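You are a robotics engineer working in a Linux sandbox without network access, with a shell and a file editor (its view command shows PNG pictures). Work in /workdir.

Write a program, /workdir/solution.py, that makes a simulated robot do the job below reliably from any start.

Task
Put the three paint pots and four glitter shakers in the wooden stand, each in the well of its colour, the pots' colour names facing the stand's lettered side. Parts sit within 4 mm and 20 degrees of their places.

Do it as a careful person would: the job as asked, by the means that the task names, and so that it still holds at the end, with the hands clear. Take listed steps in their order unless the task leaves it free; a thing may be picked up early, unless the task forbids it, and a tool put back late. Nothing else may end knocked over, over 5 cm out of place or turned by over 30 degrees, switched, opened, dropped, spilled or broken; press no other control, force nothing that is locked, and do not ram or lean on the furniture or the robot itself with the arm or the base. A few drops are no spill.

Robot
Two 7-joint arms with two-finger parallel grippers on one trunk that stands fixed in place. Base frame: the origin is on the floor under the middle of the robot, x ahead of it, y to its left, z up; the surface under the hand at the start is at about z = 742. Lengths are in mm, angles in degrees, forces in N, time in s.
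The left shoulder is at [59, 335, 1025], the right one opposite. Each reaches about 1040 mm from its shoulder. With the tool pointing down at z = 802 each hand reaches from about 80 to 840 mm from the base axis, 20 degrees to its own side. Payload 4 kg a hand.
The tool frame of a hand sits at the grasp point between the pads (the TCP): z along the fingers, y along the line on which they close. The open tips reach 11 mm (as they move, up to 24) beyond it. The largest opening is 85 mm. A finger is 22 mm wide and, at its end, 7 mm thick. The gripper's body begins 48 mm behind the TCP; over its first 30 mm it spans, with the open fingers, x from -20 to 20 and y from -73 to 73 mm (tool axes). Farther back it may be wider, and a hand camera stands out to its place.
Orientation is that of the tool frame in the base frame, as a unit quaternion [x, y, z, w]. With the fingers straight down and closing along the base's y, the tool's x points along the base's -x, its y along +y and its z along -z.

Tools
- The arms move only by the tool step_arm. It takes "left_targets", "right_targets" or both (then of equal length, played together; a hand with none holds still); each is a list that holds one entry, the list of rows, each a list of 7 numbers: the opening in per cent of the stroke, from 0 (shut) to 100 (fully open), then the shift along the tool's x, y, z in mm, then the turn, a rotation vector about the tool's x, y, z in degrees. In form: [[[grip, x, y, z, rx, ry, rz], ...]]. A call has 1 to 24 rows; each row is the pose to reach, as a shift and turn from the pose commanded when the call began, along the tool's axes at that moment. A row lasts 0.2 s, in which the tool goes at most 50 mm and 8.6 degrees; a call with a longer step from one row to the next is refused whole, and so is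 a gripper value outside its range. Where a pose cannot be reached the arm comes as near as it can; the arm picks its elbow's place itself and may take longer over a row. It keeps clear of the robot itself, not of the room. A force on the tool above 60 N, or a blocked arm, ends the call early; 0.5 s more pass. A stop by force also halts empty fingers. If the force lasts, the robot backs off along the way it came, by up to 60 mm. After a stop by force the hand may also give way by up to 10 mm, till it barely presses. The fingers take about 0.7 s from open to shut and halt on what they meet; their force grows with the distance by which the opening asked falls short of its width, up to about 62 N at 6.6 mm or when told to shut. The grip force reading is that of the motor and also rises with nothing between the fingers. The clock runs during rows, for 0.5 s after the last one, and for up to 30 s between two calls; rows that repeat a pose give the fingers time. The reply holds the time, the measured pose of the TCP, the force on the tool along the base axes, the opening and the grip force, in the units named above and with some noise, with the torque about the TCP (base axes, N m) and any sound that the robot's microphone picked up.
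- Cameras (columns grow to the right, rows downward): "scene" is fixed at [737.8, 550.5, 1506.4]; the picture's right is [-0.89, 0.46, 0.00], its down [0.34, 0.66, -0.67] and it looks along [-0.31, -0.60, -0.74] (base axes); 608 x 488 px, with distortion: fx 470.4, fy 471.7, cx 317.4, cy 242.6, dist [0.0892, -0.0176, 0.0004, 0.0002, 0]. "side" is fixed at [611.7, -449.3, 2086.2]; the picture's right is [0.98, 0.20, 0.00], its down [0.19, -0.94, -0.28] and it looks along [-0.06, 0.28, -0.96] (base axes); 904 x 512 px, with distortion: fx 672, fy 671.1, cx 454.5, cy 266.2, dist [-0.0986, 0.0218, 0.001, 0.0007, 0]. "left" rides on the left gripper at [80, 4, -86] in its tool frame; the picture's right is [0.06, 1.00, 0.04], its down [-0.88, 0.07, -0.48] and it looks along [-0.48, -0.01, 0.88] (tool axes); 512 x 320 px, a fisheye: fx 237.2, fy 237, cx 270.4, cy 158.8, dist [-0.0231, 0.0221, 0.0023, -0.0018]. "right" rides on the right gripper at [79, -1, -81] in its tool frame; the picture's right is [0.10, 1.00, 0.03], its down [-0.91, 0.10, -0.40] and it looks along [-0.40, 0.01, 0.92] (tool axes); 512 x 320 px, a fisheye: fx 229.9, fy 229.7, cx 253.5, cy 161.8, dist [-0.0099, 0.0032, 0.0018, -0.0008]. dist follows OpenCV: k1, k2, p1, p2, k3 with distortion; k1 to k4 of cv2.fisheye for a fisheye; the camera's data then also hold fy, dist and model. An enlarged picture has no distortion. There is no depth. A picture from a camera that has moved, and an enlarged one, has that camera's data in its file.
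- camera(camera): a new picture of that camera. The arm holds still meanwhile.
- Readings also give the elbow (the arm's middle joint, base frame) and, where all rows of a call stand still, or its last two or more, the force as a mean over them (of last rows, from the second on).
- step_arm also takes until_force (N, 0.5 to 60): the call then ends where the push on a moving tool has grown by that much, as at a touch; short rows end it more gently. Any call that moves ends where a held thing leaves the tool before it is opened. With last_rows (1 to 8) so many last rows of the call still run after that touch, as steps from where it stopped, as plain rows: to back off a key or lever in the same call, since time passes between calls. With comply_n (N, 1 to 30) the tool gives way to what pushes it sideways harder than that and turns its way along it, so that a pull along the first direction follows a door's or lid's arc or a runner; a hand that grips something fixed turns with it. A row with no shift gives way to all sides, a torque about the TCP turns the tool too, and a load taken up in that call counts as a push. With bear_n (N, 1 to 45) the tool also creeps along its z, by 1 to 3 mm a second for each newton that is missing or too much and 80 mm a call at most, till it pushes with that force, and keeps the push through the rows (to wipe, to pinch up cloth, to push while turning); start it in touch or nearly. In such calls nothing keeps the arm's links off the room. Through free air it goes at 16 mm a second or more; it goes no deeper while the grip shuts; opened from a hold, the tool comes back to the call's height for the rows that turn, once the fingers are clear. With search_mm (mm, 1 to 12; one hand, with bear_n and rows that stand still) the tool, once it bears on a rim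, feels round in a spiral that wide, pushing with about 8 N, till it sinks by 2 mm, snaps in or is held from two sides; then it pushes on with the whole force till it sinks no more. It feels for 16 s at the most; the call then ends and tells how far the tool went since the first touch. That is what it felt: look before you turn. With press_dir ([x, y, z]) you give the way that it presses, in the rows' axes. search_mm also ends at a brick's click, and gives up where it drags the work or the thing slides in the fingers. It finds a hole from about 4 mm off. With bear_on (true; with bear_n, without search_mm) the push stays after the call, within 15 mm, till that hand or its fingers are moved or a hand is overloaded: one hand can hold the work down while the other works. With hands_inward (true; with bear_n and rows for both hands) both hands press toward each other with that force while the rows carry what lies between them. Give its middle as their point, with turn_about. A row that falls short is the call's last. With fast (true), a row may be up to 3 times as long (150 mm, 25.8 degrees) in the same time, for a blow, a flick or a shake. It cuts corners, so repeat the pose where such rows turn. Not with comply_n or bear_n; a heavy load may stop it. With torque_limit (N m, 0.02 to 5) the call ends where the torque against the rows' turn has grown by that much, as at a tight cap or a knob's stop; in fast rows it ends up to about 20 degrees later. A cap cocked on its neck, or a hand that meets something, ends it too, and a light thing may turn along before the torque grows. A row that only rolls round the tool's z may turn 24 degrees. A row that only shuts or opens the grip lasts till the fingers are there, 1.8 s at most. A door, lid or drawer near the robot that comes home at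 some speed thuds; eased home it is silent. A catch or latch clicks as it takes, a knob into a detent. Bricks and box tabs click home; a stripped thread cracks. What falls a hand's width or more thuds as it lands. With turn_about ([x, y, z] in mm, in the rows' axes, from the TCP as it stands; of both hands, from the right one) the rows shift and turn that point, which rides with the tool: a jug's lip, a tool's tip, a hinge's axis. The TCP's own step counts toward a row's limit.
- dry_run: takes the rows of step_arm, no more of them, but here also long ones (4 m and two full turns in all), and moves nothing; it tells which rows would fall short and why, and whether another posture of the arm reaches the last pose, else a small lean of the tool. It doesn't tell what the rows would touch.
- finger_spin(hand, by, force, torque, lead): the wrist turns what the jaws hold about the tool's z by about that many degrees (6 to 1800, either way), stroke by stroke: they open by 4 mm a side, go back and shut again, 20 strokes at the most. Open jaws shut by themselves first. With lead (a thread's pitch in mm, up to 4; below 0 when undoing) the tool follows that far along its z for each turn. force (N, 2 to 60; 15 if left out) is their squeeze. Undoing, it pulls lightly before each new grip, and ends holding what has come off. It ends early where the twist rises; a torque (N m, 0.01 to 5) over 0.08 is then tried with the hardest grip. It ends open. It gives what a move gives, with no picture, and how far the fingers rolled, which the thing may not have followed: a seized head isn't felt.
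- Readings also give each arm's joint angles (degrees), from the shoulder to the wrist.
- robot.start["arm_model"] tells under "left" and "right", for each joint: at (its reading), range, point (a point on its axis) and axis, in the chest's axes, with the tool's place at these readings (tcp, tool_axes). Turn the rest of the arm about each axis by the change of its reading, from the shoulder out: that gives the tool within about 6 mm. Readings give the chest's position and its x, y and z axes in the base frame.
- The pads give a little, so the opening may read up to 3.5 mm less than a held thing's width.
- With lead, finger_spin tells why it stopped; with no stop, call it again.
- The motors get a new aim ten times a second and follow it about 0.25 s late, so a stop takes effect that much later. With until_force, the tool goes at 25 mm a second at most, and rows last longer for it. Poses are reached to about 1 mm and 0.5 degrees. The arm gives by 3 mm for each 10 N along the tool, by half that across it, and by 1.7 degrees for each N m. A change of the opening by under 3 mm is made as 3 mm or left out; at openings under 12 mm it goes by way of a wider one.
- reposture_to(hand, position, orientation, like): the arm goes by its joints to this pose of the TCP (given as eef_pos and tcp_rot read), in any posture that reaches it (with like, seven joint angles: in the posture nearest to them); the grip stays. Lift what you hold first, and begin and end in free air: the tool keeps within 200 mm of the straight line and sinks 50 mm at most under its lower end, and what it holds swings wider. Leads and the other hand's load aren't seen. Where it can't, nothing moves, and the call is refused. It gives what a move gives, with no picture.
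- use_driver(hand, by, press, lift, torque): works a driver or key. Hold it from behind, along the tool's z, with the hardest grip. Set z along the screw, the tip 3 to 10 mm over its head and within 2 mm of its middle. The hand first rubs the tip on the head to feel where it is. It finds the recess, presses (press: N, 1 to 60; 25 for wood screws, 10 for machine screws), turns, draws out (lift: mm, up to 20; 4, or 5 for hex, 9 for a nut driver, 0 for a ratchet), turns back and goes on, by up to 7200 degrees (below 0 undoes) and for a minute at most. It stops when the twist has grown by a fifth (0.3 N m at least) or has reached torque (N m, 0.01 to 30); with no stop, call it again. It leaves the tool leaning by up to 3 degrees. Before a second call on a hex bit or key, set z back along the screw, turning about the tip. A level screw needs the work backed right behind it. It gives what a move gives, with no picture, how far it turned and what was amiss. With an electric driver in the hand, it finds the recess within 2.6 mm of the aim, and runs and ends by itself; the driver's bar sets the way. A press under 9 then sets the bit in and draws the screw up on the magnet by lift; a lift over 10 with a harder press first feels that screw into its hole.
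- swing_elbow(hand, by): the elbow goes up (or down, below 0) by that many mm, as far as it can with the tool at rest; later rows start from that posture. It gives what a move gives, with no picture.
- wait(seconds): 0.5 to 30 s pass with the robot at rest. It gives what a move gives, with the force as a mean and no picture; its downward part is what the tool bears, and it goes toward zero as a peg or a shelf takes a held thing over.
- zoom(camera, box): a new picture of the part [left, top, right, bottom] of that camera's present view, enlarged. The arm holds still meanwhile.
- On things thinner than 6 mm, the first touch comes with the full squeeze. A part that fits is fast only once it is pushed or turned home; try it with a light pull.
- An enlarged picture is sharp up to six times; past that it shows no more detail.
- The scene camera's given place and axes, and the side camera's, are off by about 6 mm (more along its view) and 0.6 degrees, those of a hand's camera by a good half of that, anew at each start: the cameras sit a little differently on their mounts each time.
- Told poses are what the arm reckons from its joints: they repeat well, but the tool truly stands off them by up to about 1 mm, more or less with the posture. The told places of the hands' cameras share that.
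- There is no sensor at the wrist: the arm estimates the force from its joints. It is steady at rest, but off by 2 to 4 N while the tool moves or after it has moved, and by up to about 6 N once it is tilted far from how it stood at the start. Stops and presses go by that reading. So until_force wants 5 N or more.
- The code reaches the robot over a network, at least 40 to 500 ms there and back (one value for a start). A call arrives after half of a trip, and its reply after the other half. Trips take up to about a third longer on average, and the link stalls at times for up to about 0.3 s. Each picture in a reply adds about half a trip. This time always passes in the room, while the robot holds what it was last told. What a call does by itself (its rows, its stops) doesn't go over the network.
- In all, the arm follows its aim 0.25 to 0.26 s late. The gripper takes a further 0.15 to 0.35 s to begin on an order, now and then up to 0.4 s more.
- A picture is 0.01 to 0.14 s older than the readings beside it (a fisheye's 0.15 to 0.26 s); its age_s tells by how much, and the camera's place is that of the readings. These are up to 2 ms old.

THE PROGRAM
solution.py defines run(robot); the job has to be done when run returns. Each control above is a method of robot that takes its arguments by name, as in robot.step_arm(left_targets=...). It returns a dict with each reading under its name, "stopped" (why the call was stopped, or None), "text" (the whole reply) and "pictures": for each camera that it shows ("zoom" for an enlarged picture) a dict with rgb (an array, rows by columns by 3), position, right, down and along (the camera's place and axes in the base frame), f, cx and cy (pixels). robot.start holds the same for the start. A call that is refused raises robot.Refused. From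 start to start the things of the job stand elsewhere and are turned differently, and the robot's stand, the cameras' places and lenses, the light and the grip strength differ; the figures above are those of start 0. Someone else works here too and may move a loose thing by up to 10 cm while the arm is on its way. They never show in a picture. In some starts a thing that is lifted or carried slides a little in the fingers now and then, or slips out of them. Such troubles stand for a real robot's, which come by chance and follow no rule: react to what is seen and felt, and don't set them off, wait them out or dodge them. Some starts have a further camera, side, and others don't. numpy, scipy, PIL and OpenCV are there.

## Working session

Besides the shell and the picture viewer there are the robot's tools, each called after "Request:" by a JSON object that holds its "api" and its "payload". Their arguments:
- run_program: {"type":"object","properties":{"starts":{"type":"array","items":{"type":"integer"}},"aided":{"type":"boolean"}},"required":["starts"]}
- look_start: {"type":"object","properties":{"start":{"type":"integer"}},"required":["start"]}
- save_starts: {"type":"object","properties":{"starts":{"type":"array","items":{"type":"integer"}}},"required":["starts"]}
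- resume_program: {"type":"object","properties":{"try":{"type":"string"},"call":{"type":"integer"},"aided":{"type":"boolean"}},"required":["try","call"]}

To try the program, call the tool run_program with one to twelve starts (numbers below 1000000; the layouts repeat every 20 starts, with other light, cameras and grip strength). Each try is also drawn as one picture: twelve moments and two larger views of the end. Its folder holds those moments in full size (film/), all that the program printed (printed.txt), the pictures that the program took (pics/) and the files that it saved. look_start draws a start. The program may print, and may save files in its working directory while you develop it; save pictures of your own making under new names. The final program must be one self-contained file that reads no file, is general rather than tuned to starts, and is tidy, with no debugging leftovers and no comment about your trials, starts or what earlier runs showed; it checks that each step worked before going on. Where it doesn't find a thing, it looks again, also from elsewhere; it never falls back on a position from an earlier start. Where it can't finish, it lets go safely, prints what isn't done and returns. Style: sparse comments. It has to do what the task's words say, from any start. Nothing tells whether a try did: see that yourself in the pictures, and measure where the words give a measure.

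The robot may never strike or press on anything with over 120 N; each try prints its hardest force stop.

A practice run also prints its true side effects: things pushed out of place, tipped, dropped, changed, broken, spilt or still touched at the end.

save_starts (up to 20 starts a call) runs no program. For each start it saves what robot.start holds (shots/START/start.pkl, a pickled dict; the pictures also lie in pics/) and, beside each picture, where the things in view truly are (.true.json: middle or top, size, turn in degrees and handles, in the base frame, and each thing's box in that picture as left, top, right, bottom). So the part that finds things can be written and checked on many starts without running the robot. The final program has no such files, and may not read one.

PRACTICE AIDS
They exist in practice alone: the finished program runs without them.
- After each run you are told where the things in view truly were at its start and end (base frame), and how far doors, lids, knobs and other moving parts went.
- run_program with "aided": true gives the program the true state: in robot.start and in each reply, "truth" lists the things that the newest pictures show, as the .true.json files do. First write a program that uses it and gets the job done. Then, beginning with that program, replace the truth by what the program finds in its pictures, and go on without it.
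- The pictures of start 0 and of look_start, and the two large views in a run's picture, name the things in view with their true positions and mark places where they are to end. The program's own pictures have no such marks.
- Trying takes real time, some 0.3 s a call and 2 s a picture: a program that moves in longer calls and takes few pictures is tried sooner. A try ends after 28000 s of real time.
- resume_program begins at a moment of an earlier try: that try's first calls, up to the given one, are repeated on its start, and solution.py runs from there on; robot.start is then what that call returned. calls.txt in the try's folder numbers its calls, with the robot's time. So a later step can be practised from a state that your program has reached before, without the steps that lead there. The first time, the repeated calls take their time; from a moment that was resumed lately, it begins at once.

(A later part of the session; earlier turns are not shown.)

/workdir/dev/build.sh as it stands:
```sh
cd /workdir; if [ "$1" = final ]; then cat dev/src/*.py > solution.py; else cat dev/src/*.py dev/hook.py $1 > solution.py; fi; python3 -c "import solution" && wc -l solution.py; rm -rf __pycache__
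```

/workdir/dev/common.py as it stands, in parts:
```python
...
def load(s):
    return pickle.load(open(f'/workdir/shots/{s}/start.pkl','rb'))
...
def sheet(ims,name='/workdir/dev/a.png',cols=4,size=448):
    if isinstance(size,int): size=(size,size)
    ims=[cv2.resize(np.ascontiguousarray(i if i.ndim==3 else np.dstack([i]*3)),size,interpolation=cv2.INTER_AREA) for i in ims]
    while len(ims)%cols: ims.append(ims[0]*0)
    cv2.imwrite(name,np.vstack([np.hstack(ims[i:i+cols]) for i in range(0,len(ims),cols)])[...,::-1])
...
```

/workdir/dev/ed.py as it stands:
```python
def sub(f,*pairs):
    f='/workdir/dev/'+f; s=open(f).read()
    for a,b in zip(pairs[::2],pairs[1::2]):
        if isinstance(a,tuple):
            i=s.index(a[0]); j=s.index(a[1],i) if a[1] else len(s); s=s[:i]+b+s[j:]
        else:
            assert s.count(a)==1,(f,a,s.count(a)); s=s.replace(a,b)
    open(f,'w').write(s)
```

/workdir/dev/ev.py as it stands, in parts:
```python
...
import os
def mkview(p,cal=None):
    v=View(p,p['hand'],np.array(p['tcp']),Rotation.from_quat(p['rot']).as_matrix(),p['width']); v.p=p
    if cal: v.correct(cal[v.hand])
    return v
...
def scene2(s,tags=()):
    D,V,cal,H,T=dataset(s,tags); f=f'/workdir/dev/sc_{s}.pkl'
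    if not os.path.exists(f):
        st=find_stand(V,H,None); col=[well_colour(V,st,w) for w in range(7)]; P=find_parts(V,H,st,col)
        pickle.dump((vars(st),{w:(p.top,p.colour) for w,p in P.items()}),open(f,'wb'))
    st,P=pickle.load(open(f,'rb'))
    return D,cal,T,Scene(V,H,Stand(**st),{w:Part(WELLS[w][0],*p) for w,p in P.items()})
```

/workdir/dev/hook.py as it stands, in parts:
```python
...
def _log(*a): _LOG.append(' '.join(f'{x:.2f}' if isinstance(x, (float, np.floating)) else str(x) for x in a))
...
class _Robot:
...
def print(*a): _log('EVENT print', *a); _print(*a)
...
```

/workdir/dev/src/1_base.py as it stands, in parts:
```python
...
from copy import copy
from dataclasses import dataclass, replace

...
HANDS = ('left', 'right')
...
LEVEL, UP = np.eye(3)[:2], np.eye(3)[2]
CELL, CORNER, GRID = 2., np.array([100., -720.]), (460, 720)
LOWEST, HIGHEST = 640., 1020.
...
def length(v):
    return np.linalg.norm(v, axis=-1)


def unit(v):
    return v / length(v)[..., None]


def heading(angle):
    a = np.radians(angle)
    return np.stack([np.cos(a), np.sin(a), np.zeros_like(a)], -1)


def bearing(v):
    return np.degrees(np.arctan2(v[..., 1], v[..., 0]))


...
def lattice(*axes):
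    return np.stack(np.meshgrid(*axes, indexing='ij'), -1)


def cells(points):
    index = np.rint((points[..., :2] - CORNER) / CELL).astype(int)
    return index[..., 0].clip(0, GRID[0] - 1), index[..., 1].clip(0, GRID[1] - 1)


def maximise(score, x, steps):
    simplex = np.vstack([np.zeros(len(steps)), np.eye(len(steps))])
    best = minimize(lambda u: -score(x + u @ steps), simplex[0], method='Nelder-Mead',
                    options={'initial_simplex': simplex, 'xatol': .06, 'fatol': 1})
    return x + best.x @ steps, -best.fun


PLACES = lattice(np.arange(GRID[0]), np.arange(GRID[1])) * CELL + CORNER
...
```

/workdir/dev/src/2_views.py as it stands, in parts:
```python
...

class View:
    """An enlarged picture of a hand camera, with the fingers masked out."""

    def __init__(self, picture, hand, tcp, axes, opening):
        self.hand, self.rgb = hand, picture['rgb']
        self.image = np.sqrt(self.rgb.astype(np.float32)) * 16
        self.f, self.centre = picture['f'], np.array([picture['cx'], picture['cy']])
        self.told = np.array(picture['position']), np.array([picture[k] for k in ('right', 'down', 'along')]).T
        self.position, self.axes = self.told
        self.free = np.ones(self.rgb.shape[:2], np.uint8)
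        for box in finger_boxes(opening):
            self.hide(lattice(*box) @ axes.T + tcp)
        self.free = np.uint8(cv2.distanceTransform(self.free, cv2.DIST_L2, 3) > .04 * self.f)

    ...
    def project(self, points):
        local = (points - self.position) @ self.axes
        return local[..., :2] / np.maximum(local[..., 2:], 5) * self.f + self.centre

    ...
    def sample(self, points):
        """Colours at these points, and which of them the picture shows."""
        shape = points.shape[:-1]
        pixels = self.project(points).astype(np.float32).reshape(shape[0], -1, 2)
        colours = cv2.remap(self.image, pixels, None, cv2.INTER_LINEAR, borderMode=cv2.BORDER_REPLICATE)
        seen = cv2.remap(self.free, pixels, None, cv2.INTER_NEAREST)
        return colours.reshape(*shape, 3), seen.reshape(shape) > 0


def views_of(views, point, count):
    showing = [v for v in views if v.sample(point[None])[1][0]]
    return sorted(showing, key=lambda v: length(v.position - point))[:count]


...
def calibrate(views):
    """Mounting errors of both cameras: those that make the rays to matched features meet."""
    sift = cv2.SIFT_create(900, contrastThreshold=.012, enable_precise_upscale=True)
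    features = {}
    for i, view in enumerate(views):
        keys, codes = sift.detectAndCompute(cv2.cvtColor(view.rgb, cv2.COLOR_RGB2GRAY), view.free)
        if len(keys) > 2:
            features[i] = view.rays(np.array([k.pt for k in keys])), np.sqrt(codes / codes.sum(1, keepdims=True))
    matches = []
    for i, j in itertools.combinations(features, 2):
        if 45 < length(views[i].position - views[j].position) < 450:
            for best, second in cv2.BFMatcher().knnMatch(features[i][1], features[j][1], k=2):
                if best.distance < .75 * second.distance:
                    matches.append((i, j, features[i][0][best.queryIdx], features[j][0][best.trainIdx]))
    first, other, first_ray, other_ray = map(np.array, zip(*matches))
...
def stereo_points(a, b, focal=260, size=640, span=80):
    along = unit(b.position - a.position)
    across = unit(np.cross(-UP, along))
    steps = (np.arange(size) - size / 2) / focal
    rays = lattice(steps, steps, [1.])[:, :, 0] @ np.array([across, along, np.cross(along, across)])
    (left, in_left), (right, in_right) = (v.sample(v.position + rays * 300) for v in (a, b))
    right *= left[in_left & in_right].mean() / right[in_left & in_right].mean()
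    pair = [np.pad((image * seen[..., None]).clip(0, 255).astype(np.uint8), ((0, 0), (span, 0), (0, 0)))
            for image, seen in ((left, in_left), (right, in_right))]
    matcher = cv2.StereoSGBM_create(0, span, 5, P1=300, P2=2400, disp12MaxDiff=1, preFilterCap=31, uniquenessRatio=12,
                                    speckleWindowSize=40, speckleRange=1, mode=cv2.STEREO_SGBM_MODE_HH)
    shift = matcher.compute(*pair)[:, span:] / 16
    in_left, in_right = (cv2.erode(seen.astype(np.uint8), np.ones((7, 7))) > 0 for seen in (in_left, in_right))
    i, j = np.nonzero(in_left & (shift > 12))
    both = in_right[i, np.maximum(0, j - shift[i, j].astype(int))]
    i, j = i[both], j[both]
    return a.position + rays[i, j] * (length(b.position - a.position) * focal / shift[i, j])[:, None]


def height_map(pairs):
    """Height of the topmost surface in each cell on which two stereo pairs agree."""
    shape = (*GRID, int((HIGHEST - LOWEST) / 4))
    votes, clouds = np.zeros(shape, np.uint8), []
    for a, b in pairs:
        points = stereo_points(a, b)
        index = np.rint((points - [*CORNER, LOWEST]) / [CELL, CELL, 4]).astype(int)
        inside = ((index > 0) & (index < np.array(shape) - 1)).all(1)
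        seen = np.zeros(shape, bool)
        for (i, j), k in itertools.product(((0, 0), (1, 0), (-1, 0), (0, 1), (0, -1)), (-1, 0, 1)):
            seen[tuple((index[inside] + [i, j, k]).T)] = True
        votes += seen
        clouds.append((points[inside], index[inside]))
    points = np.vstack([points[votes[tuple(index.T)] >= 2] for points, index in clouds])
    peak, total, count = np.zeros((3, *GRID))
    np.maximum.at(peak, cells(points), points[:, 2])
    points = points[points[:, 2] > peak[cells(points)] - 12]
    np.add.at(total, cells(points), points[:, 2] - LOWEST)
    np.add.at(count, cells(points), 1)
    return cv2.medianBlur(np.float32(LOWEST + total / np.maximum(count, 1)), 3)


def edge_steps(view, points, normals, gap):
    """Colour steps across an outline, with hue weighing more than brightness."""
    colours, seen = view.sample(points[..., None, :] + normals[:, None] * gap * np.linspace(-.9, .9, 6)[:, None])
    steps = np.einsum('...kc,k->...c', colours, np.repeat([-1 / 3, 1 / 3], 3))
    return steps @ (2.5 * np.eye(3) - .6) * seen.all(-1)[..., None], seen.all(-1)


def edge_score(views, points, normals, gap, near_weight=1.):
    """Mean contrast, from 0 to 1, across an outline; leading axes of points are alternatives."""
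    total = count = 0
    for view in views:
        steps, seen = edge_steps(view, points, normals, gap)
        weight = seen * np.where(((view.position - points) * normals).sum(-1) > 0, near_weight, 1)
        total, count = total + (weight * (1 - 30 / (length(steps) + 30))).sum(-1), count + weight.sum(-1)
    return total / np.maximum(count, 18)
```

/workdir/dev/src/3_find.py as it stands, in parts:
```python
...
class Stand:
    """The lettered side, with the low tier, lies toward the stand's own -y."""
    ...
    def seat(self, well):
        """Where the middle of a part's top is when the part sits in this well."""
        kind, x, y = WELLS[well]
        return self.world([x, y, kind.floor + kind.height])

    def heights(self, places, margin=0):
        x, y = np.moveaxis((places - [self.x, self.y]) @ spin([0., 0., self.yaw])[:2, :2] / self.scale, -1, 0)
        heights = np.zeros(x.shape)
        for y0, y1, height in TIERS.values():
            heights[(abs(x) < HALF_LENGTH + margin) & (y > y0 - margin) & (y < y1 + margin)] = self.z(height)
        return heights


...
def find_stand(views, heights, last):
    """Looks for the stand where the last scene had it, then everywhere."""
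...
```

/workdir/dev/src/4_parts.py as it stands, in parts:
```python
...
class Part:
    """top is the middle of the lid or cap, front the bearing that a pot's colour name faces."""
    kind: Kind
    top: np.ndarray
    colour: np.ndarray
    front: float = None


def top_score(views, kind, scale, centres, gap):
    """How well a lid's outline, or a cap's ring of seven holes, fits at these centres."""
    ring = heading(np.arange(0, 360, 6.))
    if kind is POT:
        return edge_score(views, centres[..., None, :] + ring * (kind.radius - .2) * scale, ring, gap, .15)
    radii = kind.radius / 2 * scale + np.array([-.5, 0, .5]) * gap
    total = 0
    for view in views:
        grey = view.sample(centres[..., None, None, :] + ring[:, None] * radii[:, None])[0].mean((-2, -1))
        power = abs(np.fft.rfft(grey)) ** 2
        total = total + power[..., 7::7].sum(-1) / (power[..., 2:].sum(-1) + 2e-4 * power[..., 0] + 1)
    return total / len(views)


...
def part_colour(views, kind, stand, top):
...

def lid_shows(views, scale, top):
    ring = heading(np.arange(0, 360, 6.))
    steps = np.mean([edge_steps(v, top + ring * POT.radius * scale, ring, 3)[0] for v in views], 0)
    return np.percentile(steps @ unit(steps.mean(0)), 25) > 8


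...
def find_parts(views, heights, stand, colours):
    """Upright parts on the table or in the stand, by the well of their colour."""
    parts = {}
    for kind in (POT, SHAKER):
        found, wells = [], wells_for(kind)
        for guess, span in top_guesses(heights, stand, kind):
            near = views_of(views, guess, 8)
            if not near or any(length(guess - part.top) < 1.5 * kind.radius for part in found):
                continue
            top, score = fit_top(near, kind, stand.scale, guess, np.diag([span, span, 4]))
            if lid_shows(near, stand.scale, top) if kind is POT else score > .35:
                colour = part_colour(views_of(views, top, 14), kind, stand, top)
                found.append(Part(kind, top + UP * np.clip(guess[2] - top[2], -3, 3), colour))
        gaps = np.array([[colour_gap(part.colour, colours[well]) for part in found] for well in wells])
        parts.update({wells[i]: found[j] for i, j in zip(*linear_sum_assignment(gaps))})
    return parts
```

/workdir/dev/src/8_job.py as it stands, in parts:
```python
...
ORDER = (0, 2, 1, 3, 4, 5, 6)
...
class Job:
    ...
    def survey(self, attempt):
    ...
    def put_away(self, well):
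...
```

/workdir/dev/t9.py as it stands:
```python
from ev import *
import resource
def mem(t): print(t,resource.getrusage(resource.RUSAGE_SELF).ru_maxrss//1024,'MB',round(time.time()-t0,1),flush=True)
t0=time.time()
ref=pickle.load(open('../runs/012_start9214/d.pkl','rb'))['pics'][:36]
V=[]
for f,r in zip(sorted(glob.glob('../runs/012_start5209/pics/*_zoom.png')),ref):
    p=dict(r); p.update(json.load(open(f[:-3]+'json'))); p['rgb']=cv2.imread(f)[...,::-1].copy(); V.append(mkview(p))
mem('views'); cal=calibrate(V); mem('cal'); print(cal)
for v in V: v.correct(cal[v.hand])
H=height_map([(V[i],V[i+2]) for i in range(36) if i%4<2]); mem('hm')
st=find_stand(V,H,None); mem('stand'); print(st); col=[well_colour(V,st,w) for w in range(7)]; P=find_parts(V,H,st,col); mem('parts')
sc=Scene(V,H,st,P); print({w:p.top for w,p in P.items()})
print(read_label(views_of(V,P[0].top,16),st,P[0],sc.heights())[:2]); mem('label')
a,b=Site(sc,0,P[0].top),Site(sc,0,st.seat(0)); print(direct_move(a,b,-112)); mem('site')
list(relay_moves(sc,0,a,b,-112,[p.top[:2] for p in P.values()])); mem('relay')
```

View /workdir/dev/a.png

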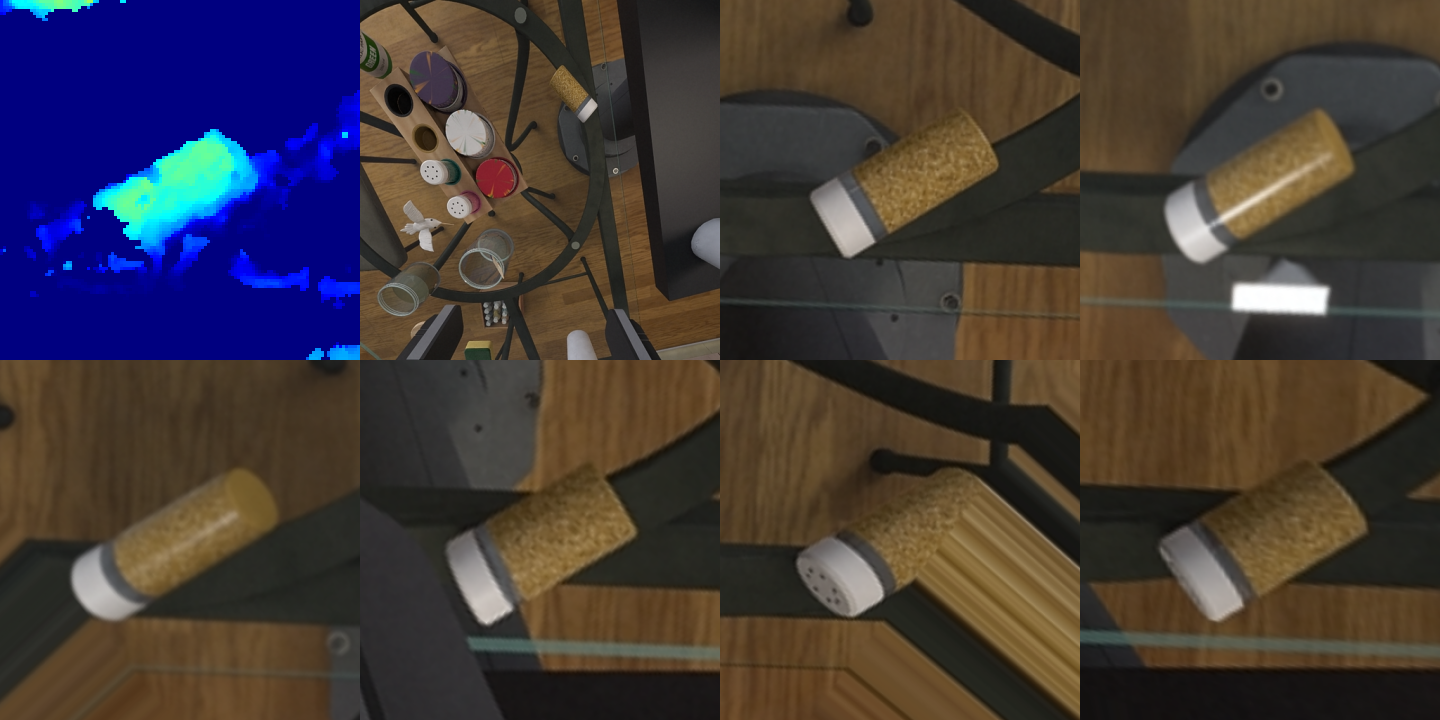

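```bash
cd /workdir/dev; python3 - <<'E'
from ed import sub
sub('src/2_views.py',
"""        self.hand, self.rgb = hand, picture['rgb']
        self.image = np.sqrt(self.rgb.astype(np.float32)) * 16
""","""        self.hand, self.image = hand, np.uint16(np.sqrt(picture['rgb'], dtype=np.float32) * 4096)
""",
"np.ones(self.rgb.shape[:2], np.uint8)","np.ones(self.image.shape[:2], np.uint8)",
"return colours.reshape(*shape, 3), seen","return colours.reshape(*shape, 3) / np.float32(256), seen",
"""        keys, codes = sift.detectAndCompute(cv2.cvtColor(view.rgb, cv2.COLOR_RGB2GRAY), view.free)
""","""        grey = np.uint8((cv2.cvtColor(view.image, cv2.COLOR_RGB2GRAY) / 4096) ** 2 + .5)
        keys, codes = sift.detectAndCompute(grey, view.free)
""",
("        clouds.append(","    return cv2.medianBlur"),
"""        clouds.append((np.float32(points[inside, 2] - LOWEST), np.int16(index[inside].T)))
    peak, total, count = np.zeros((3, *GRID), np.float32)
    for z, (i, j, k) in clouds:
        z *= votes[i, j, k] >= 2
        np.maximum.at(peak, (i, j), z)
    for z, (i, j, _) in clouds:
        on_top = z > np.maximum(peak[i, j] - 12, 0)
        np.add.at(total, (i, j), z * on_top)
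        np.add.at(count, (i, j), on_top)
""")
E
sed -i 's/^def mkview(p,cal=None):/def mkview(p,cal=None,keep=True):/; s/; v.p=p$/; v.p=p; v.rgb=p["rgb"] if keep else p.pop("rgb") is None/' ev.py; sed -i 's/V.append(mkview(p))/V.append(mkview(p,keep=False))/' t9.py; python3 t9.py | cut -c1-200
python3 -c "
import pickle; s=pickle.load(open('/workdir/shots/0/start.pkl','rb')); m=s['arm_model']['left']; print(m if isinstance(m,list) else {k:(v if k!='joints' else [(j['range'],j['point']) for j in v]) for k,v in m.items()})" | cut -c1-900
cat > drop.py <<'E'


# ======== drop test
_rng = np.random.default_rng(); _DROP = [None]
def _step(s, **k):
    for h in HANDS:
        rows = k.get(h + '_targets', [[]])[0]
        if _DROP[0] is not None and len(rows) > 2 and rows[0][0] == 0:
            for r in rows[_DROP[0]:]: r[0] = 100
            if _DROP[0] < len(rows):
                _DROP[0] = None
            else: _DROP[0] -= len(rows)
    return s.r.step_arm(**k)
_Robot.step_arm = _step
def _run(self):
    self.survey(0); pots = _rng.random() < .6
    for well in ORDER:
        _DROP[0] = int(_rng.integers(6, 26)) if well > 2 or pots else None
        _log('EVENT drop', well, _DROP[0])
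        try: self.put_away(well)
        except self.failures as e: _log('EVENT', e)
    self.survey(1)
Job.run = _run
E
sh build.sh dev/drop.py
```

```text
views 170 MB 0.4
cal 241 MB 4.1
{'left': array([ 3.33,  0.75, -3.26,  0.18,  0.25,  0.27]), 'right': array([ 0.42, -1.31, -5.02,  0.12,  0.43,  0.11])}
hm 439 MB 7.9
stand 439 MB 17.6
Stand(x=np.float64(574.1466274971852), y=np.float64(-31.70812779313575), yaw=np.float64(280.41073426366546), scale=np.float64(0.999754372119335), top=np.float64(790.4882239590626), stretch=np.float64(
parts 439 MB 23.4
{0: array([ 453.79, -101.1 ,  793.46]), 1: array([619.77, 268.69, 793.46]), 2: array([ 453.67, -362.37,  793.46]), 3: array([ 361.05, -248.65,  818.22]), 4: array([656.26, 414.8 , 818.22]), 5: array([
(np.float64(302.0), np.float64(0.445023322565528))
label 439 MB 23.8
Move(hand='right', pick=array([ 453.79, -101.1 ,  781.7 ,  300.  ,    0.  ]), place=array([533.06,  36.98, 789.62, 189.  ,   0.  ]), goal=array([533.06,  36.98, 801.38]), room=np.float64(26.8782958984
site 439 MB 24.3
relay 439 MB 25.8
{'at': [-9.13, 22.74, -51.08, 86.61, 17.8, 79.19, 136.85], 'range': [[-175.0, 175.0], [-126.0, 126.0], [-175.0, 175.0], [2.0, 145.0], [-175.0, 175.0], [-117.0, 117.0], [-175.0, 175.0]], 'point': [[60.0, 330.0, -128.4], [59.1, 335.3, 0.0], [138.4, 354.5, 194.0], [214.9, 362.7, 390.0], [360.4, 218.1, 352.7], [436.2, 146.9, 332.8], [436.0, 146.7, 165.4]], 'axis': [[0.0, 0.0, -1.0], [-0.1586, 0.9873, 0.0], [0.3817, 0.0613, 0.9222], [0.6087, 0.7341, -0.3008], [0.7169, -0.6714, -0.1879], [0.6835, 0.7299, -0.0006], [-0.0006, -0.0002, -1.0]], 'slides': [False, False, False, False, False, False, False], 'tcp': [435.9, 146.7, 23.3], 'tool_axes': [[-1.0, -0.0005, 0.0006], [-0.0005, 1.0, -0.0002], [-0.0006, -0.0002, -1.0]]}
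1226 solution.py
```

```bash
cd /workdir/dev; python3 - <<'E'
from ed import sub
sub('src/2_views.py',
"((0, 0), (span, 0), (0, 0)))","((24, 24), (span, 0), (0, 0)))",
"    shift = matcher.compute(*pair)[:, span:] / 16\n",
"""    strips = [[image[row:row + size // 4 + 48] for image in pair] for row in range(0, size, size // 4)]
    shift = np.vstack([matcher.compute(*strip)[24:-24, span:] for strip in strips]) / 16
""")
E
python3 t9.py | cut -c1-150 | head -7; sh build.sh dev/drop.py; (for i in $(seq 1 500); do free -m | awk 'NR==2{printf "%s ",$3}'; ps -eo rss | awk '$1>100000{n++; if($1>m)m=$1}END{print n,m/1024}'; sleep 4; done > /tmp/mem.txt 2>&1 &) 
```

```text
views 170 MB 0.4
cal 241 MB 4.0
{'left': array([ 3.33,  0.75, -3.26,  0.18,  0.25,  0.27]), 'right': array([ 0.42, -1.31, -5.02,  0.12,  0.43,  0.11])}
hm 377 MB 8.5
stand 377 MB 18.6
Stand(x=np.float64(574.1466274971852), y=np.float64(-31.70812779313575), yaw=np.float64(280.41073426366546), scale=np.float64(0.999754372119335), top=
parts 377 MB 24.6
1227 solution.py
```

Request:
{"api": "run_program", "payload": {"starts": [300,301,306,311,314,317], "aided": true}}

```text
start 300: the program ran to its end; ended at 344 s after 213 calls; force stops 0; side effects: stirrer was pushed out of place; pot purple was dropped, not set down; picture: runs/013_start300/film.png
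truly, at the start (base frame, mm): paint stand middle [585.0, -131.0, 767.0], turned -86.0 degrees; pot of red paint middle [523.0, -378.0, 767.0], turned -89.0 degrees; pot of white paint middle [669.0, 170.0, 767.0], turned -4.0 degrees; pot of purple paint middle [566.0, 207.0, 767.0], turned -50.0 degrees; teal glitter shaker middle [461.0, -355.0, 781.0], turned -29.0 degrees; gold glitter shaker middle [642.0, 291.0, 781.0], turned -91.0 degrees; pink glitter shaker middle [516.0, 59.0, 781.0], turned 14.0 degrees; black glitter shaker middle [394.0, -225.0, 781.0], turned -136.0 degrees; bottle cap middle [613.0, -367.0, 859.0], turned -99.0 degrees; bottle cap middle [616.0, -458.0, 859.0], turned -91.0 degrees; bottle cap middle [672.0, -319.0, 859.0], turned -43.0 degrees; pot lid middle [523.0, -378.0, 789.0], turned -89.0 degrees; bottle of orange paint middle [613.0, -367.0, 803.0], turned -99.0 degrees; bottle cap middle [706.0, -432.0, 859.0], turned -82.0 degrees; bottle of yellow paint middle [616.0, -458.0, 803.0], turned -91.0 degrees; bottle of green paint middle [672.0, -319.0, 803.0], turned -43.0 degrees
truly, at the end (base frame, mm): paint stand middle [585.0, -131.0, 767.0], turned -86.0 degrees; pot of red paint middle [558.0, -131.0, 780.0], turned -86.0 degrees; pot of white paint middle [628.0, 185.0, 767.0], turned -106.0 degrees; pot of purple paint middle [563.0, 197.0, 767.0], turned -44.0 degrees; teal glitter shaker middle [615.0, -45.0, 807.0], turned -4.0 degrees; gold glitter shaker middle [544.0, 335.0, 758.0], turned -51.0 degrees; pink glitter shaker middle [622.0, -158.0, 807.0], turned 3.0 degrees; black glitter shaker middle [722.0, -284.0, 758.0], turned -128.0 degrees; bottle cap middle [616.0, -458.0, 859.0], turned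 -91.0 degrees; bottle cap middle [613.0, -367.0, 859.0], turned -99.0 degrees; mixing beaker middle [527.0, 434.0, 792.0], turned 88.0 degrees; bottle of yellow paint middle [616.0, -458.0, 803.0], turned -91.0 degrees; bottle cap middle [706.0, -432.0, 859.0], turned -82.0 degrees; bottle of orange paint middle [613.0, -367.0, 803.0], turned -99.0 degrees; bottle cap middle [672.0, -319.0, 859.0], turned -43.0 degrees; bottle of blue paint middle [706.0, -432.0, 803.0], turned -82.0 degrees
truly, parts that move: turntable plate turns from 0 (shut) to 360 (open) degrees: -0 at the start, -0 to -0 on the way, -0 at the end

start 301: the program ran to its end; ended at 320 s after 201 calls; force stops 0; side effects: pot red/cap was dropped, not set down; pot purple/cap was dropped, not set down; glitter teal was dropped, not set down; pot purple was dropped, not set down; pot red was dropped, not set down; glitter pink was dropped, not set down; picture: runs/013_start301/film.png
truly, at the start (base frame, mm): paint stand middle [635.0, -80.0, 767.0], turned -84.0 degrees; pot of red paint middle [408.0, -85.0, 767.0], turned 72.0 degrees; pot of white paint middle [468.0, -198.0, 767.0], turned 116.0 degrees; pot of purple paint middle [765.0, 179.0, 767.0], turned 109.0 degrees; teal glitter shaker middle [645.0, 282.0, 781.0], turned -82.0 degrees; pink glitter shaker middle [648.0, 431.0, 781.0], turned -141.0 degrees; gold glitter shaker middle [453.0, -349.0, 781.0], turned 133.0 degrees; black glitter shaker middle [471.0, -52.0, 781.0], turned 108.0 degrees; bottle cap middle [583.0, -349.0, 859.0], turned -135.0 degrees; bottle cap middle [654.0, -230.0, 859.0], turned -97.0 degrees; bottle cap middle [645.0, -297.0, 859.0], turned -102.0 degrees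; pot lid middle [468.0, -198.0, 789.0], turned 116.0 degrees; wooden stirring stick middle [610.0, 136.0, 817.0], turned 44.0 degrees; bottle of yellow paint middle [583.0, -349.0, 803.0], turned -135.0 degrees; bottle of green paint middle [654.0, -230.0, 803.0], turned -97.0 degrees; bottle of orange paint middle [645.0, -297.0, 803.0], turned -102.0 degrees
truly, at the end (base frame, mm): paint stand middle [635.0, -80.0, 767.0], turned -84.0 degrees; pot of red paint middle [508.0, -21.0, 772.0], turned -67.0 degrees; pot of white paint middle [484.0, -116.0, 772.0], turned -162.0 degrees; pot of purple paint middle [690.0, 96.0, 772.0], turned 176.0 degrees; teal glitter shaker middle [693.0, 156.0, 758.0], turned -119.0 degrees; pink glitter shaker middle [653.0, 260.0, 758.0], turned -178.0 degrees; gold glitter shaker middle [501.0, -378.0, 758.0], turned -137.0 degrees; black glitter shaker middle [459.0, -54.0, 781.0], turned 108.0 degrees; bottle cap middle [583.0, -349.0, 859.0], turned -135.0 degrees; mixing beaker middle [446.0, 474.0, 792.0], turned 72.0 degrees; bottle cap middle [670.0, -413.0, 859.0], turned -115.0 degrees; bottle of yellow paint middle [583.0, -349.0, 803.0], turned -135.0 degrees; bottle cap middle [645.0, -297.0, 859.0], turned -102.0 degrees; turntable plate middle [673.0, -543.0, 787.0], turned to -0.0 degrees (shut 0.0, open 360.0); bottle of blue paint middle [670.0, -413.0, 803.0], turned -115.0 degrees; painting turntable middle [673.0, -543.0, 761.0], turned -53.0 degrees
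truly, parts that move: turntable plate turns from 0 (shut) to 360 (open) degrees: -0 at the start, -0 to -0 on the way, -0 at the end

start 306: the program ran to its end; ended at 356 s after 221 calls; force stops 0; side effects: pot purple/cap was dropped, not set down; pot red was dropped, not set down; pot purple was dropped, not set down; picture: runs/013_start306/film.png
truly, at the start (base frame, mm): paint stand middle [524.0, -49.0, 757.0], turned -73.0 degrees; pot of red paint middle [695.0, 248.0, 757.0], turned 169.0 degrees; pot of white paint middle [445.0, -234.0, 757.0], turned 122.0 degrees; pot of purple paint middle [533.0, 222.0, 757.0], turned -83.0 degrees; teal glitter shaker middle [576.0, 364.0, 771.0], turned 110.0 degrees; gold glitter shaker middle [460.0, -460.0, 771.0], turned -171.0 degrees; pink glitter shaker middle [468.0, -320.0, 771.0], turned -50.0 degrees; black glitter shaker middle [377.0, -338.0, 771.0], turned 30.0 degrees; bottle cap middle [557.0, -320.0, 849.0], turned -144.0 degrees; bottle cap middle [627.0, -204.0, 849.0], turned -140.0 degrees; wooden stirring stick middle [593.0, 167.0, 802.0], turned 27.0 degrees; pot lid middle [445.0, -234.0, 779.0], turned 122.0 degrees; bottle cap middle [579.0, -401.0, 849.0], turned -76.0 degrees; pot lid middle [533.0, 222.0, 779.0], turned -83.0 degrees; bottle of orange paint middle [557.0, -320.0, 793.0], turned -144.0 degrees; brush jar middle [607.0, 162.0, 786.0], turned 19.0 degrees
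truly, at the end (base frame, mm): paint stand middle [524.0, -49.0, 757.0], turned -73.0 degrees; pot of red paint middle [696.0, 250.0, 757.0], turned 168.0 degrees; pot of white paint middle [430.0, -149.0, 762.0], turned -72.0 degrees; pot of purple paint middle [495.0, -56.0, 775.0], turned -106.0 degrees; teal glitter shaker middle [628.0, 323.0, 748.0], turned 53.0 degrees; gold glitter shaker middle [524.0, -360.0, 748.0], turned 91.0 degrees; pink glitter shaker middle [548.0, -268.0, 748.0], turned 60.0 degrees; black glitter shaker middle [542.0, -209.0, 748.0], turned 98.0 degrees; bottle cap middle [581.0, -402.0, 849.0], turned -79.0 degrees; bottle cap middle [557.0, -320.0, 849.0], turned -144.0 degrees; bottle of yellow paint middle [581.0, -402.0, 793.0], turned -79.0 degrees; bottle cap middle [680.0, -338.0, 849.0], turned -34.0 degrees; bottle of orange paint middle [557.0, -320.0, 793.0], turned -144.0 degrees; turntable plate middle [650.0, -584.0, 778.0], turned to -0.0 degrees (shut 0.0, open 360.0); used-up paint tub middle [543.0, -648.0, 746.0], turned 55.0 degrees; painting turntable middle [650.0, -584.0, 751.0], turned 24.0 degrees
truly, parts that move: turntable plate turns from 0 (shut) to 360 (open) degrees: -0 at the start, -0 to -0 on the way, -0 at the end

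start 311: the program ran to its end; ended at 445 s after 270 calls; force stops 0; side effects: glitter gold was dropped, not set down; picture: runs/013_start311/film.png
truly, at the start (base frame, mm): paint stand middle [511.0, -38.0, 716.0], turned -99.0 degrees; pot of red paint middle [356.0, -262.0, 716.0], turned 113.0 degrees; pot of white paint middle [660.0, 272.0, 716.0], turned 67.0 degrees; pot of purple paint middle [390.0, 117.0, 716.0], turned 55.0 degrees; pink glitter shaker middle [366.0, -80.0, 729.0], turned 171.0 degrees; gold glitter shaker middle [576.0, 248.0, 729.0], turned 25.0 degrees; teal glitter shaker middle [440.0, -226.0, 729.0], turned 94.0 degrees; black glitter shaker middle [486.0, 413.0, 729.0], turned -85.0 degrees; bottle cap middle [537.0, -331.0, 803.0], turned -84.0 degrees; bottle cap middle [586.0, -276.0, 803.0], turned -68.0 degrees; bottle cap middle [626.0, -363.0, 803.0], turned -32.0 degrees; bottle cap middle [616.0, -174.0, 803.0], turned -99.0 degrees; bottle of yellow paint middle [537.0, -331.0, 751.0], turned -84.0 degrees; bottle of orange paint middle [586.0, -276.0, 751.0], turned -68.0 degrees; wooden stirring stick middle [587.0, 139.0, 768.0], turned 14.0 degrees; bottle of blue paint middle [626.0, -363.0, 751.0], turned -32.0 degrees
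truly, at the end (base frame, mm): paint stand middle [512.0, -38.0, 716.0], turned -99.0 degrees; pot of red paint middle [498.0, 36.0, 724.0], turned -101.0 degrees; pot of white paint middle [485.0, -34.0, 724.0], turned -91.0 degrees; pot of purple paint middle [474.0, -104.0, 724.0], turned -98.0 degrees; pink glitter shaker middle [384.0, -6.0, 708.0], turned -140.0 degrees; gold glitter shaker middle [549.0, -17.0, 754.0], turned 28.0 degrees; teal glitter shaker middle [540.0, -69.0, 754.0], turned 96.0 degrees; black glitter shaker middle [513.0, -142.0, 755.0], turned -24.0 degrees; bottle cap middle [537.0, -331.0, 803.0], turned -84.0 degrees; bottle cap middle [626.0, -363.0, 803.0], turned -32.0 degrees; bottle cap middle [586.0, -276.0, 803.0], turned -68.0 degrees; turntable plate middle [631.0, -488.0, 739.0], turned to -0.0 degrees (shut 0.0, open 360.0); bottle of yellow paint middle [537.0, -331.0, 751.0], turned -84.0 degrees; bottle of blue paint middle [626.0, -363.0, 751.0], turned -32.0 degrees; used-up paint tub middle [571.0, -611.0, 706.0], turned 23.0 degrees; painting turntable middle [631.0, -488.0, 712.0], turned 3.0 degrees
truly, parts that move: turntable plate turns from 0 (shut) to 360 (open) degrees: -0 at the start, -0 to -0 on the way, -0 at the end

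start 314: the simulator could not run this start; take another

start 317: the simulator could not run this start; take another
```

```bash
sort -n /tmp/mem.txt | tail -1; sort -k3 -n /tmp/mem.txt | tail -1; cd /workdir/dev; ls ../runs | grep 013; grep -h "EVENT drop" ../runs/013_*/log.txt | awk '{printf "%s:%s ",$3,$4}'; cat >> ev.py <<'E'
def scene3(s,k=-1):
    """first scene and the k-th survey"""
    D,cal,T,sc=scene2(s); S=[p for p in D['pics'] if p['tag']=='survey']; k%=len(S)//36; S=S[36*k:36*k+36]
    V=[mkview(p,cal) for p in S]; f=f'/workdir/dev/sc3_{s}_{k}.pkl'
    if not os.path.exists(f):
        H=height_map([(V[i],V[i+2]) for i in range(36) if i%4<2]); st=find_stand(V,H,sc); pickle.dump((H,vars(st)),open(f,'wb'))
    H,st=pickle.load(open(f,'rb'))
    return sc,V,H,Stand(**st),{t['name']:t for p in S for t in p['truth'] or []},T
E
cat > t11.py <<'E'
from ev import *
ims=[]
for s in (300,301,306,311):
    sc,V,H,st,T,T0=scene3(s)
    for n,t in T.items():
        if not (n.startswith('pot of') or n.endswith('shaker')): continue
        c=np.array(t['centre'],float); dz=c[2]-T0[n]['centre'][2]
        if abs(dz)<1 or (abs(dz-8)<1.5 and 'pot' in n) or any(length(c[:2]-st.seat(w)[:2])<3 for w in range(3,7)): continue
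        vs=views_of(V,c,5); v=vs[0]; k=cells(c)
        ims.append(np.uint8((v.sample(c+lattice(np.arange(70,-70,-.5),np.arange(70,-70,-.5),[0.])[:,:,0])[0]/16)**2))
        ims.append(cv2.applyColorMap(np.uint8(((H[k[0]-35:k[0]+35,k[1]-35:k[1]+35]-st.z(0))/120*255).clip(0,255))[::-1,::-1].copy(),cv2.COLORMAP_JET)[...,::-1])
sheet(ims,cols=8,size=200)
E
python3 t11.py
```

```text
1377 5 0
999 5 0
013_start300
013_start301
013_start306
013_start311
0:16 2:9 1:14 3:21 4:8 5:20 6:15 0:23 2:14 1:12 3:13 4:13 5:7 6:23 0:8 2:17 1:20 3:8 4:12 5:11 6:13 0:None 2:None 1:None 3:9 4:25 5:22 6:24 
```

View /workdir/dev/a.png

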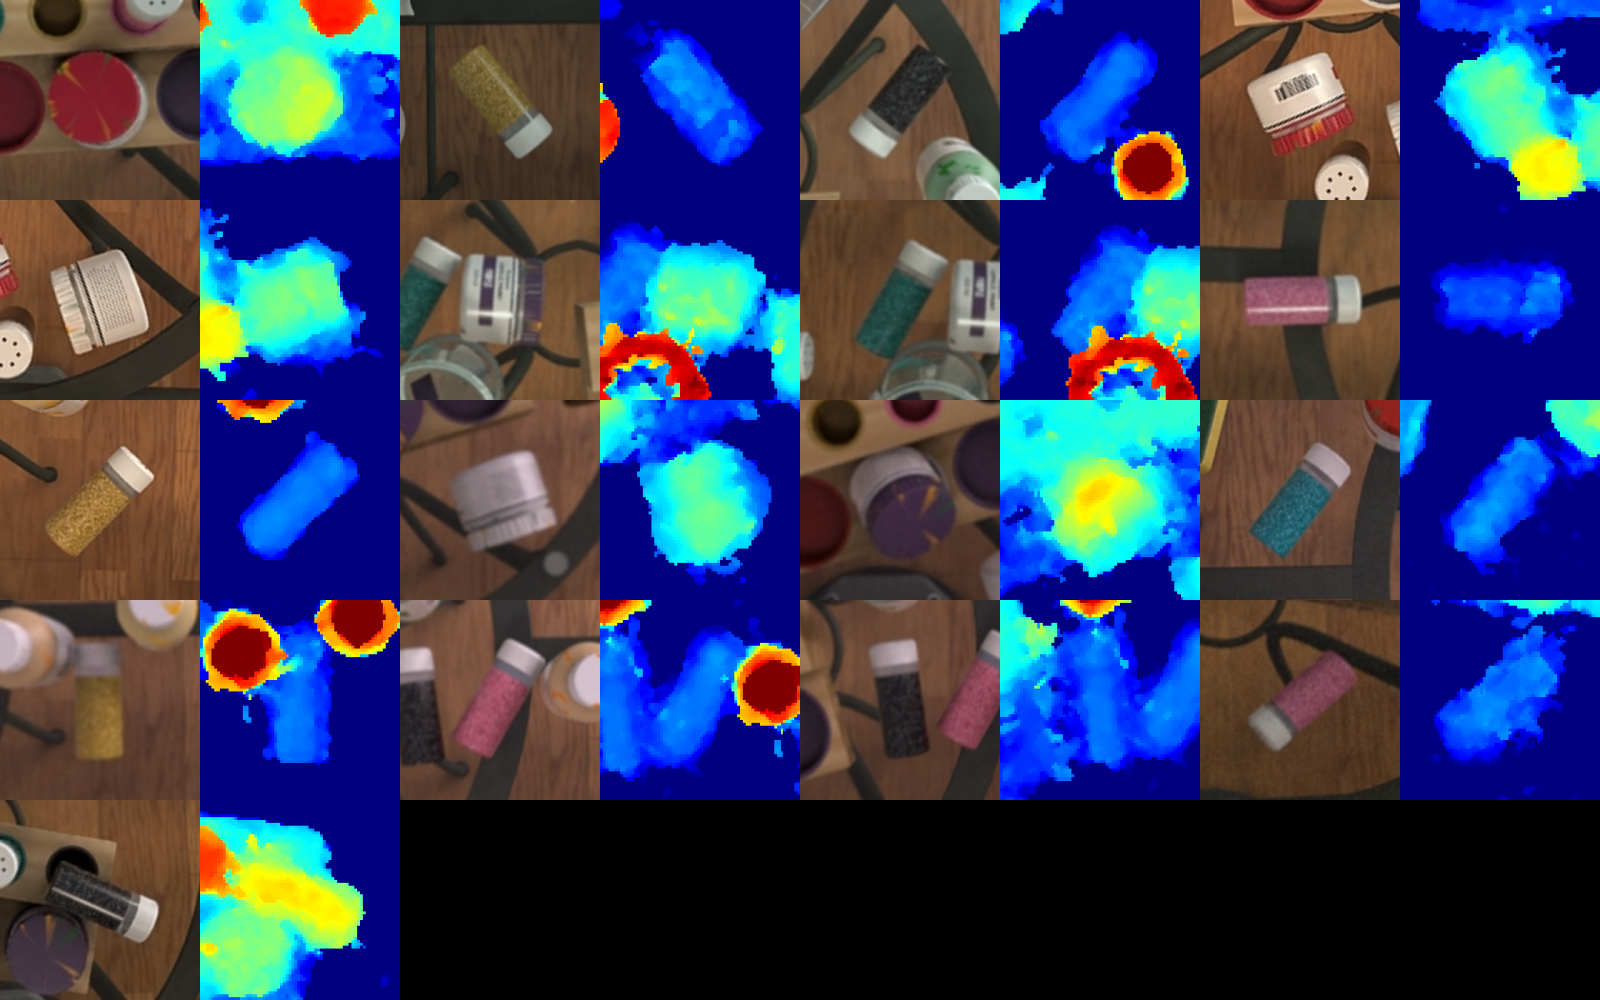

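```bash
cd /workdir/dev; python3 - <<'E'
from ed import sub
sub('src/1_base.py',"import dataclass, replace","import dataclass, field, replace")
sub('src/4_parts.py',
('    """top is the middle of the lid','def top_score'),
'''    """top is the middle of the lid or cap, axis points from the foot to it, front is where a colour name faces."""
    kind: Kind
    top: np.ndarray
    colour: np.ndarray
    bands: np.ndarray
    axis: np.ndarray = field(default_factory=UP.copy)
    front: float = None


''',
"def lid_shows(",
'''def side_samples(view, kind, stand, middles, axes, gap=2.):
    """Log colours along the side of a part in any pose, and the contrast across its outline there."""
    across = unit(np.cross(axes, view.position - middles))[..., None, None, :]
    middles, axes = middles[..., None, None, :], axes[..., None, None, :]
    r = kind.radius * stand.scale
    u = np.array([-r - gap, gap - r, -r / 2, 0, r / 2, r - gap, r + gap])[:, None]
    spine = middles + axes * np.linspace(-.47, .47, 24)[:, None, None] * kind.height * stand.stretch
    colours, seen = view.sample(spine + across * u + np.cross(across, axes) * np.sqrt((r ** 2 - u ** 2).clip(0)))
    steps = (colours[..., (0, 6), :] - colours[..., (1, 5), :]) * seen[..., (0, 6), None]
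    return np.log(colours[..., 2:5, :].mean(-2) + 20), contrast(steps @ HUE_WEIGHTS).mean((-2, -1))


def band_colours(views, kind, stand, top):
    slanted = sorted(views, key=lambda v: unit(v.position - top)[2])[:len(views) // 2 + 1]
    middle = top - UP * kind.height * stand.stretch / 2
    return np.median([side_samples(v, kind, stand, middle, UP)[0] for v in slanted], axis=0)


def lid_shows(''',
"""                colour = part_colour(views_of(views, top, 14), kind, stand, top)
                found.append(Part(kind, top + UP * np.clip(guess[2] - top[2], -3, 3), colour))
""","""                looks = [of(views_of(views, top, 14), kind, stand, top) for of in (part_colour, band_colours)]
                found.append(Part(kind, top + UP * np.clip(guess[2] - top[2], -3, 3), *looks))
""",
"""    return parts

""",'''    return parts


def pose_score(views, part, stand, middles, axes, gap):
    """How well a part's outline and its bands of colour fit in these poses."""
    total = 0
    for view in views:
        bands, outline = side_samples(view, part.kind, stand, middles, axes, gap)
        d = bands - part.bands
        total = total + outline - 2 * length(d - .85 * d.mean((-2, -1), keepdims=True)).mean(-1)
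    return total / len(views)


def fit_pose(views, part, stand, middle, axis, free=range(6)):
    x, steps = np.r_[middle, axis], np.diag([1, 1, 1, .04, .04, .04])[list(free)]
    for gap in (3, 1.5):
        x, score = maximise(lambda u: pose_score(views, part, stand, u[:3], unit(u[3:]), gap), x, steps * gap)
    axis = unit(x[3:])
    return replace(part, top=x[:3] + axis * part.kind.height * stand.stretch / 2, axis=axis, front=None), score


def find_fallen(views, heights, stand, part, new):
    """A known part in any pose, among the cells that hold something new; None if nothing fits."""
    surface = np.c_[PLACES[::2, ::2][new[::2, ::2]], heights[::2, ::2][new[::2, ::2]]]
    near = views_of(views, surface.mean(0), 8)
    radius, half = part.kind.radius * stand.scale, part.kind.height * stand.stretch / 2
    guesses = []
    for tilt in np.radians(np.arange(0, 181, 22.5)):
        sin, cos = np.sin(tilt) + 1e-6, abs(np.cos(tilt)) + 1e-6
        z = np.maximum(surface[:, 2] - min(radius / sin, half / cos), stand.z(0) + radius * sin + half * cos)
        middles = np.c_[surface[:, :2], z]
        for axis in heading(np.linspace(0, 360, int(24 * sin) or 1, endpoint=False)) * sin + UP * np.cos(tilt):
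            scores = pose_score(near[::2], part, stand, middles, axis, 4)
            guesses.append((scores.max(), middles[scores.argmax()], axis))
    guesses.sort(key=lambda guess: -guess[0])
    return max((fit_pose(near, part, stand, *guess[1:]) for guess in guesses[:6]), key=lambda fit: fit[1])

''')
sub('src/2_views.py',
"""    \"\"\"Colour steps across an outline, with hue weighing more than brightness.\"\"\"""","""    \"\"\"Colour steps across an outline, with hue weighing more than brightness.\"\"\"""",
"steps @ (2.5 * np.eye(3) - .6) *","steps @ HUE_WEIGHTS *",
"(weight * (1 - 30 / (length(steps) + 30))).sum(-1)","(weight * contrast(steps)).sum(-1)",
"def edge_score(","""def contrast(steps):
    return 1 - 30 / (length(steps) + 30)


def edge_score(""",
"class View:","HUE_WEIGHTS = 2.5 * np.eye(3) - .6\n\n\nclass View:")
E
sed -i 's/{w:Part(WELLS\[w\]\[0\],\*p) for w,p in P.items()})$/{w:Part(WELLS[w][0],*p,band_colours(views_of(V,p[0],14),WELLS[w][0],Stand(**st),p[0])) for w,p in P.items()})/' ev.py
cat > t12.py <<'E'
from ev import *
ims=[]
for s in (300,301,306,311):
    sc,V,H,st,T,T0=scene3(s); H0=pickle.load(open(f'cache_{s}.pkl','rb'))[1]
    for w,p in sc.parts.items():
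        n=min([n for n in T0 if n.startswith('pot of') or n.endswith('shaker')],key=lambda n:length(p.top[:2]-T0[n]['centre'][:2])); t=T[n]
        c=np.array(t['centre'],float); dz=c[2]-T0[n]['centre'][2]
        if abs(dz)<1 or (abs(dz-8)<1.5 and 'pot' in n) or any(length(c[:2]-st.seat(w)[:2])<3 for w in range(3,7)): continue
        new=(H>np.maximum(sc.others,st.heights(PLACES,4))+10)&(H>st.z(18))&(length(PLACES-c[:2])<45); t0=time.time()
        q,sco=find_fallen(V,H,st,p,new); mid=q.top-q.axis*p.kind.height*st.stretch/2
        flip=fit_pose(views_of(V,c,8),p,st,mid,-q.axis)[1]
        oth=max(fit_pose(views_of(V,c,8),o,st,mid,q.axis)[1] for o in sc.parts.values() if o is not p and o.kind is p.kind)
        print(s,n[:13],'%.2f flip %.2f other %.2f'%(sco,flip,oth),(mid-c).round(1),round(np.degrees(np.arccos(q.axis[2]))),round(bearing(q.axis)),t['yaw'],round(time.time()-t0))
        v=views_of(V,c,1)[0]; im=v.rgb.copy(); a=unit(np.cross(q.axis,[.1,.2,.97])); ring=heading(np.arange(0,360,15.))[:,:2]@np.array([a,np.cross(q.axis,a)])*p.kind.radius*st.scale
        o=v.project(c)-50; im=cv2.warpAffine(im,np.float32([[3,0,-3*o[0]],[0,3,-3*o[1]]]),(300,300),flags=cv2.INTER_CUBIC)
        for e,col in ((q.top,(0,255,0)),(2*mid-q.top,(255,0,255))): cv2.polylines(im,[np.int32((v.project(e+ring)-o)*3)],True,col,1)
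        ims.append(im)
sheet(ims,cols=6,size=250)
E
python3 t12.py
```

```text
300 pot of red pa 0.28 flip 0.12 other 0.32 [ 0.2  0.4 -1.1] 20 75 -86.0 4
300 gold glitter  0.29 flip -0.10 other 0.14 [-1.4  0.3 -2.8] 88 -140 -51.0 3
300 black glitter 0.33 flip -0.25 other 0.10 [-1.5  1.  -2. ] 87 142 -128.0 4
301 pot of red pa 0.31 flip 0.15 other 0.37 [-1.  -1.   0.5] 91 -155 -67.0 4
301 pot of white  0.55 flip 0.50 other 0.24 [-0.4  1.7  1.1] 90 108 -162.0 4
301 pot of purple 0.23 flip -0.17 other 0.14 [ 0.4 -1.3 -0.1] 92 -91 176.0 4
301 teal glitter  0.46 flip 0.12 other -0.07 [ 1.8 -0.7 -0.6] 87 -29 -119.0 4
301 pink glitter  0.50 flip 0.20 other 0.08 [ 0.3 -1.6  0.8] 89 -88 -178.0 4
301 gold glitter  0.36 flip -0.09 other 0.08 [0.  0.1 1.6] 90 -45 -137.0 4
306 pot of white  0.39 flip 0.38 other 0.27 [-1.  -0.7  0.5] 84 18 -72.0 4
306 pot of purple 0.38 flip 0.26 other 0.28 [-1.8 -1.6  3. ] 34 -145 -106.0 4
306 teal glitter  0.56 flip 0.10 other -0.12 [-0.5  0.5  0.6] 89 -38 53.0 3
306 gold glitter  0.12 flip 0.01 other 0.01 [-0.3  1.  -2. ] 89 2 91.0 4
306 pink glitter  0.35 flip 0.01 other -0.03 [1.2 0.8 0.2] 91 -29 60.0 4
306 black glitter 0.21 flip -0.24 other 0.03 [1.2 0.2 0.2] 92 8 98.0 4
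311 pink glitter  0.50 flip 0.19 other 0.10 [-0.7 -1.3 -0.5] 88 130 -140.0 4
311 black glitter 0.32 flip -0.18 other 0.16 [-1.4 -1.   0.5] 96 -114 -24.0 4
```

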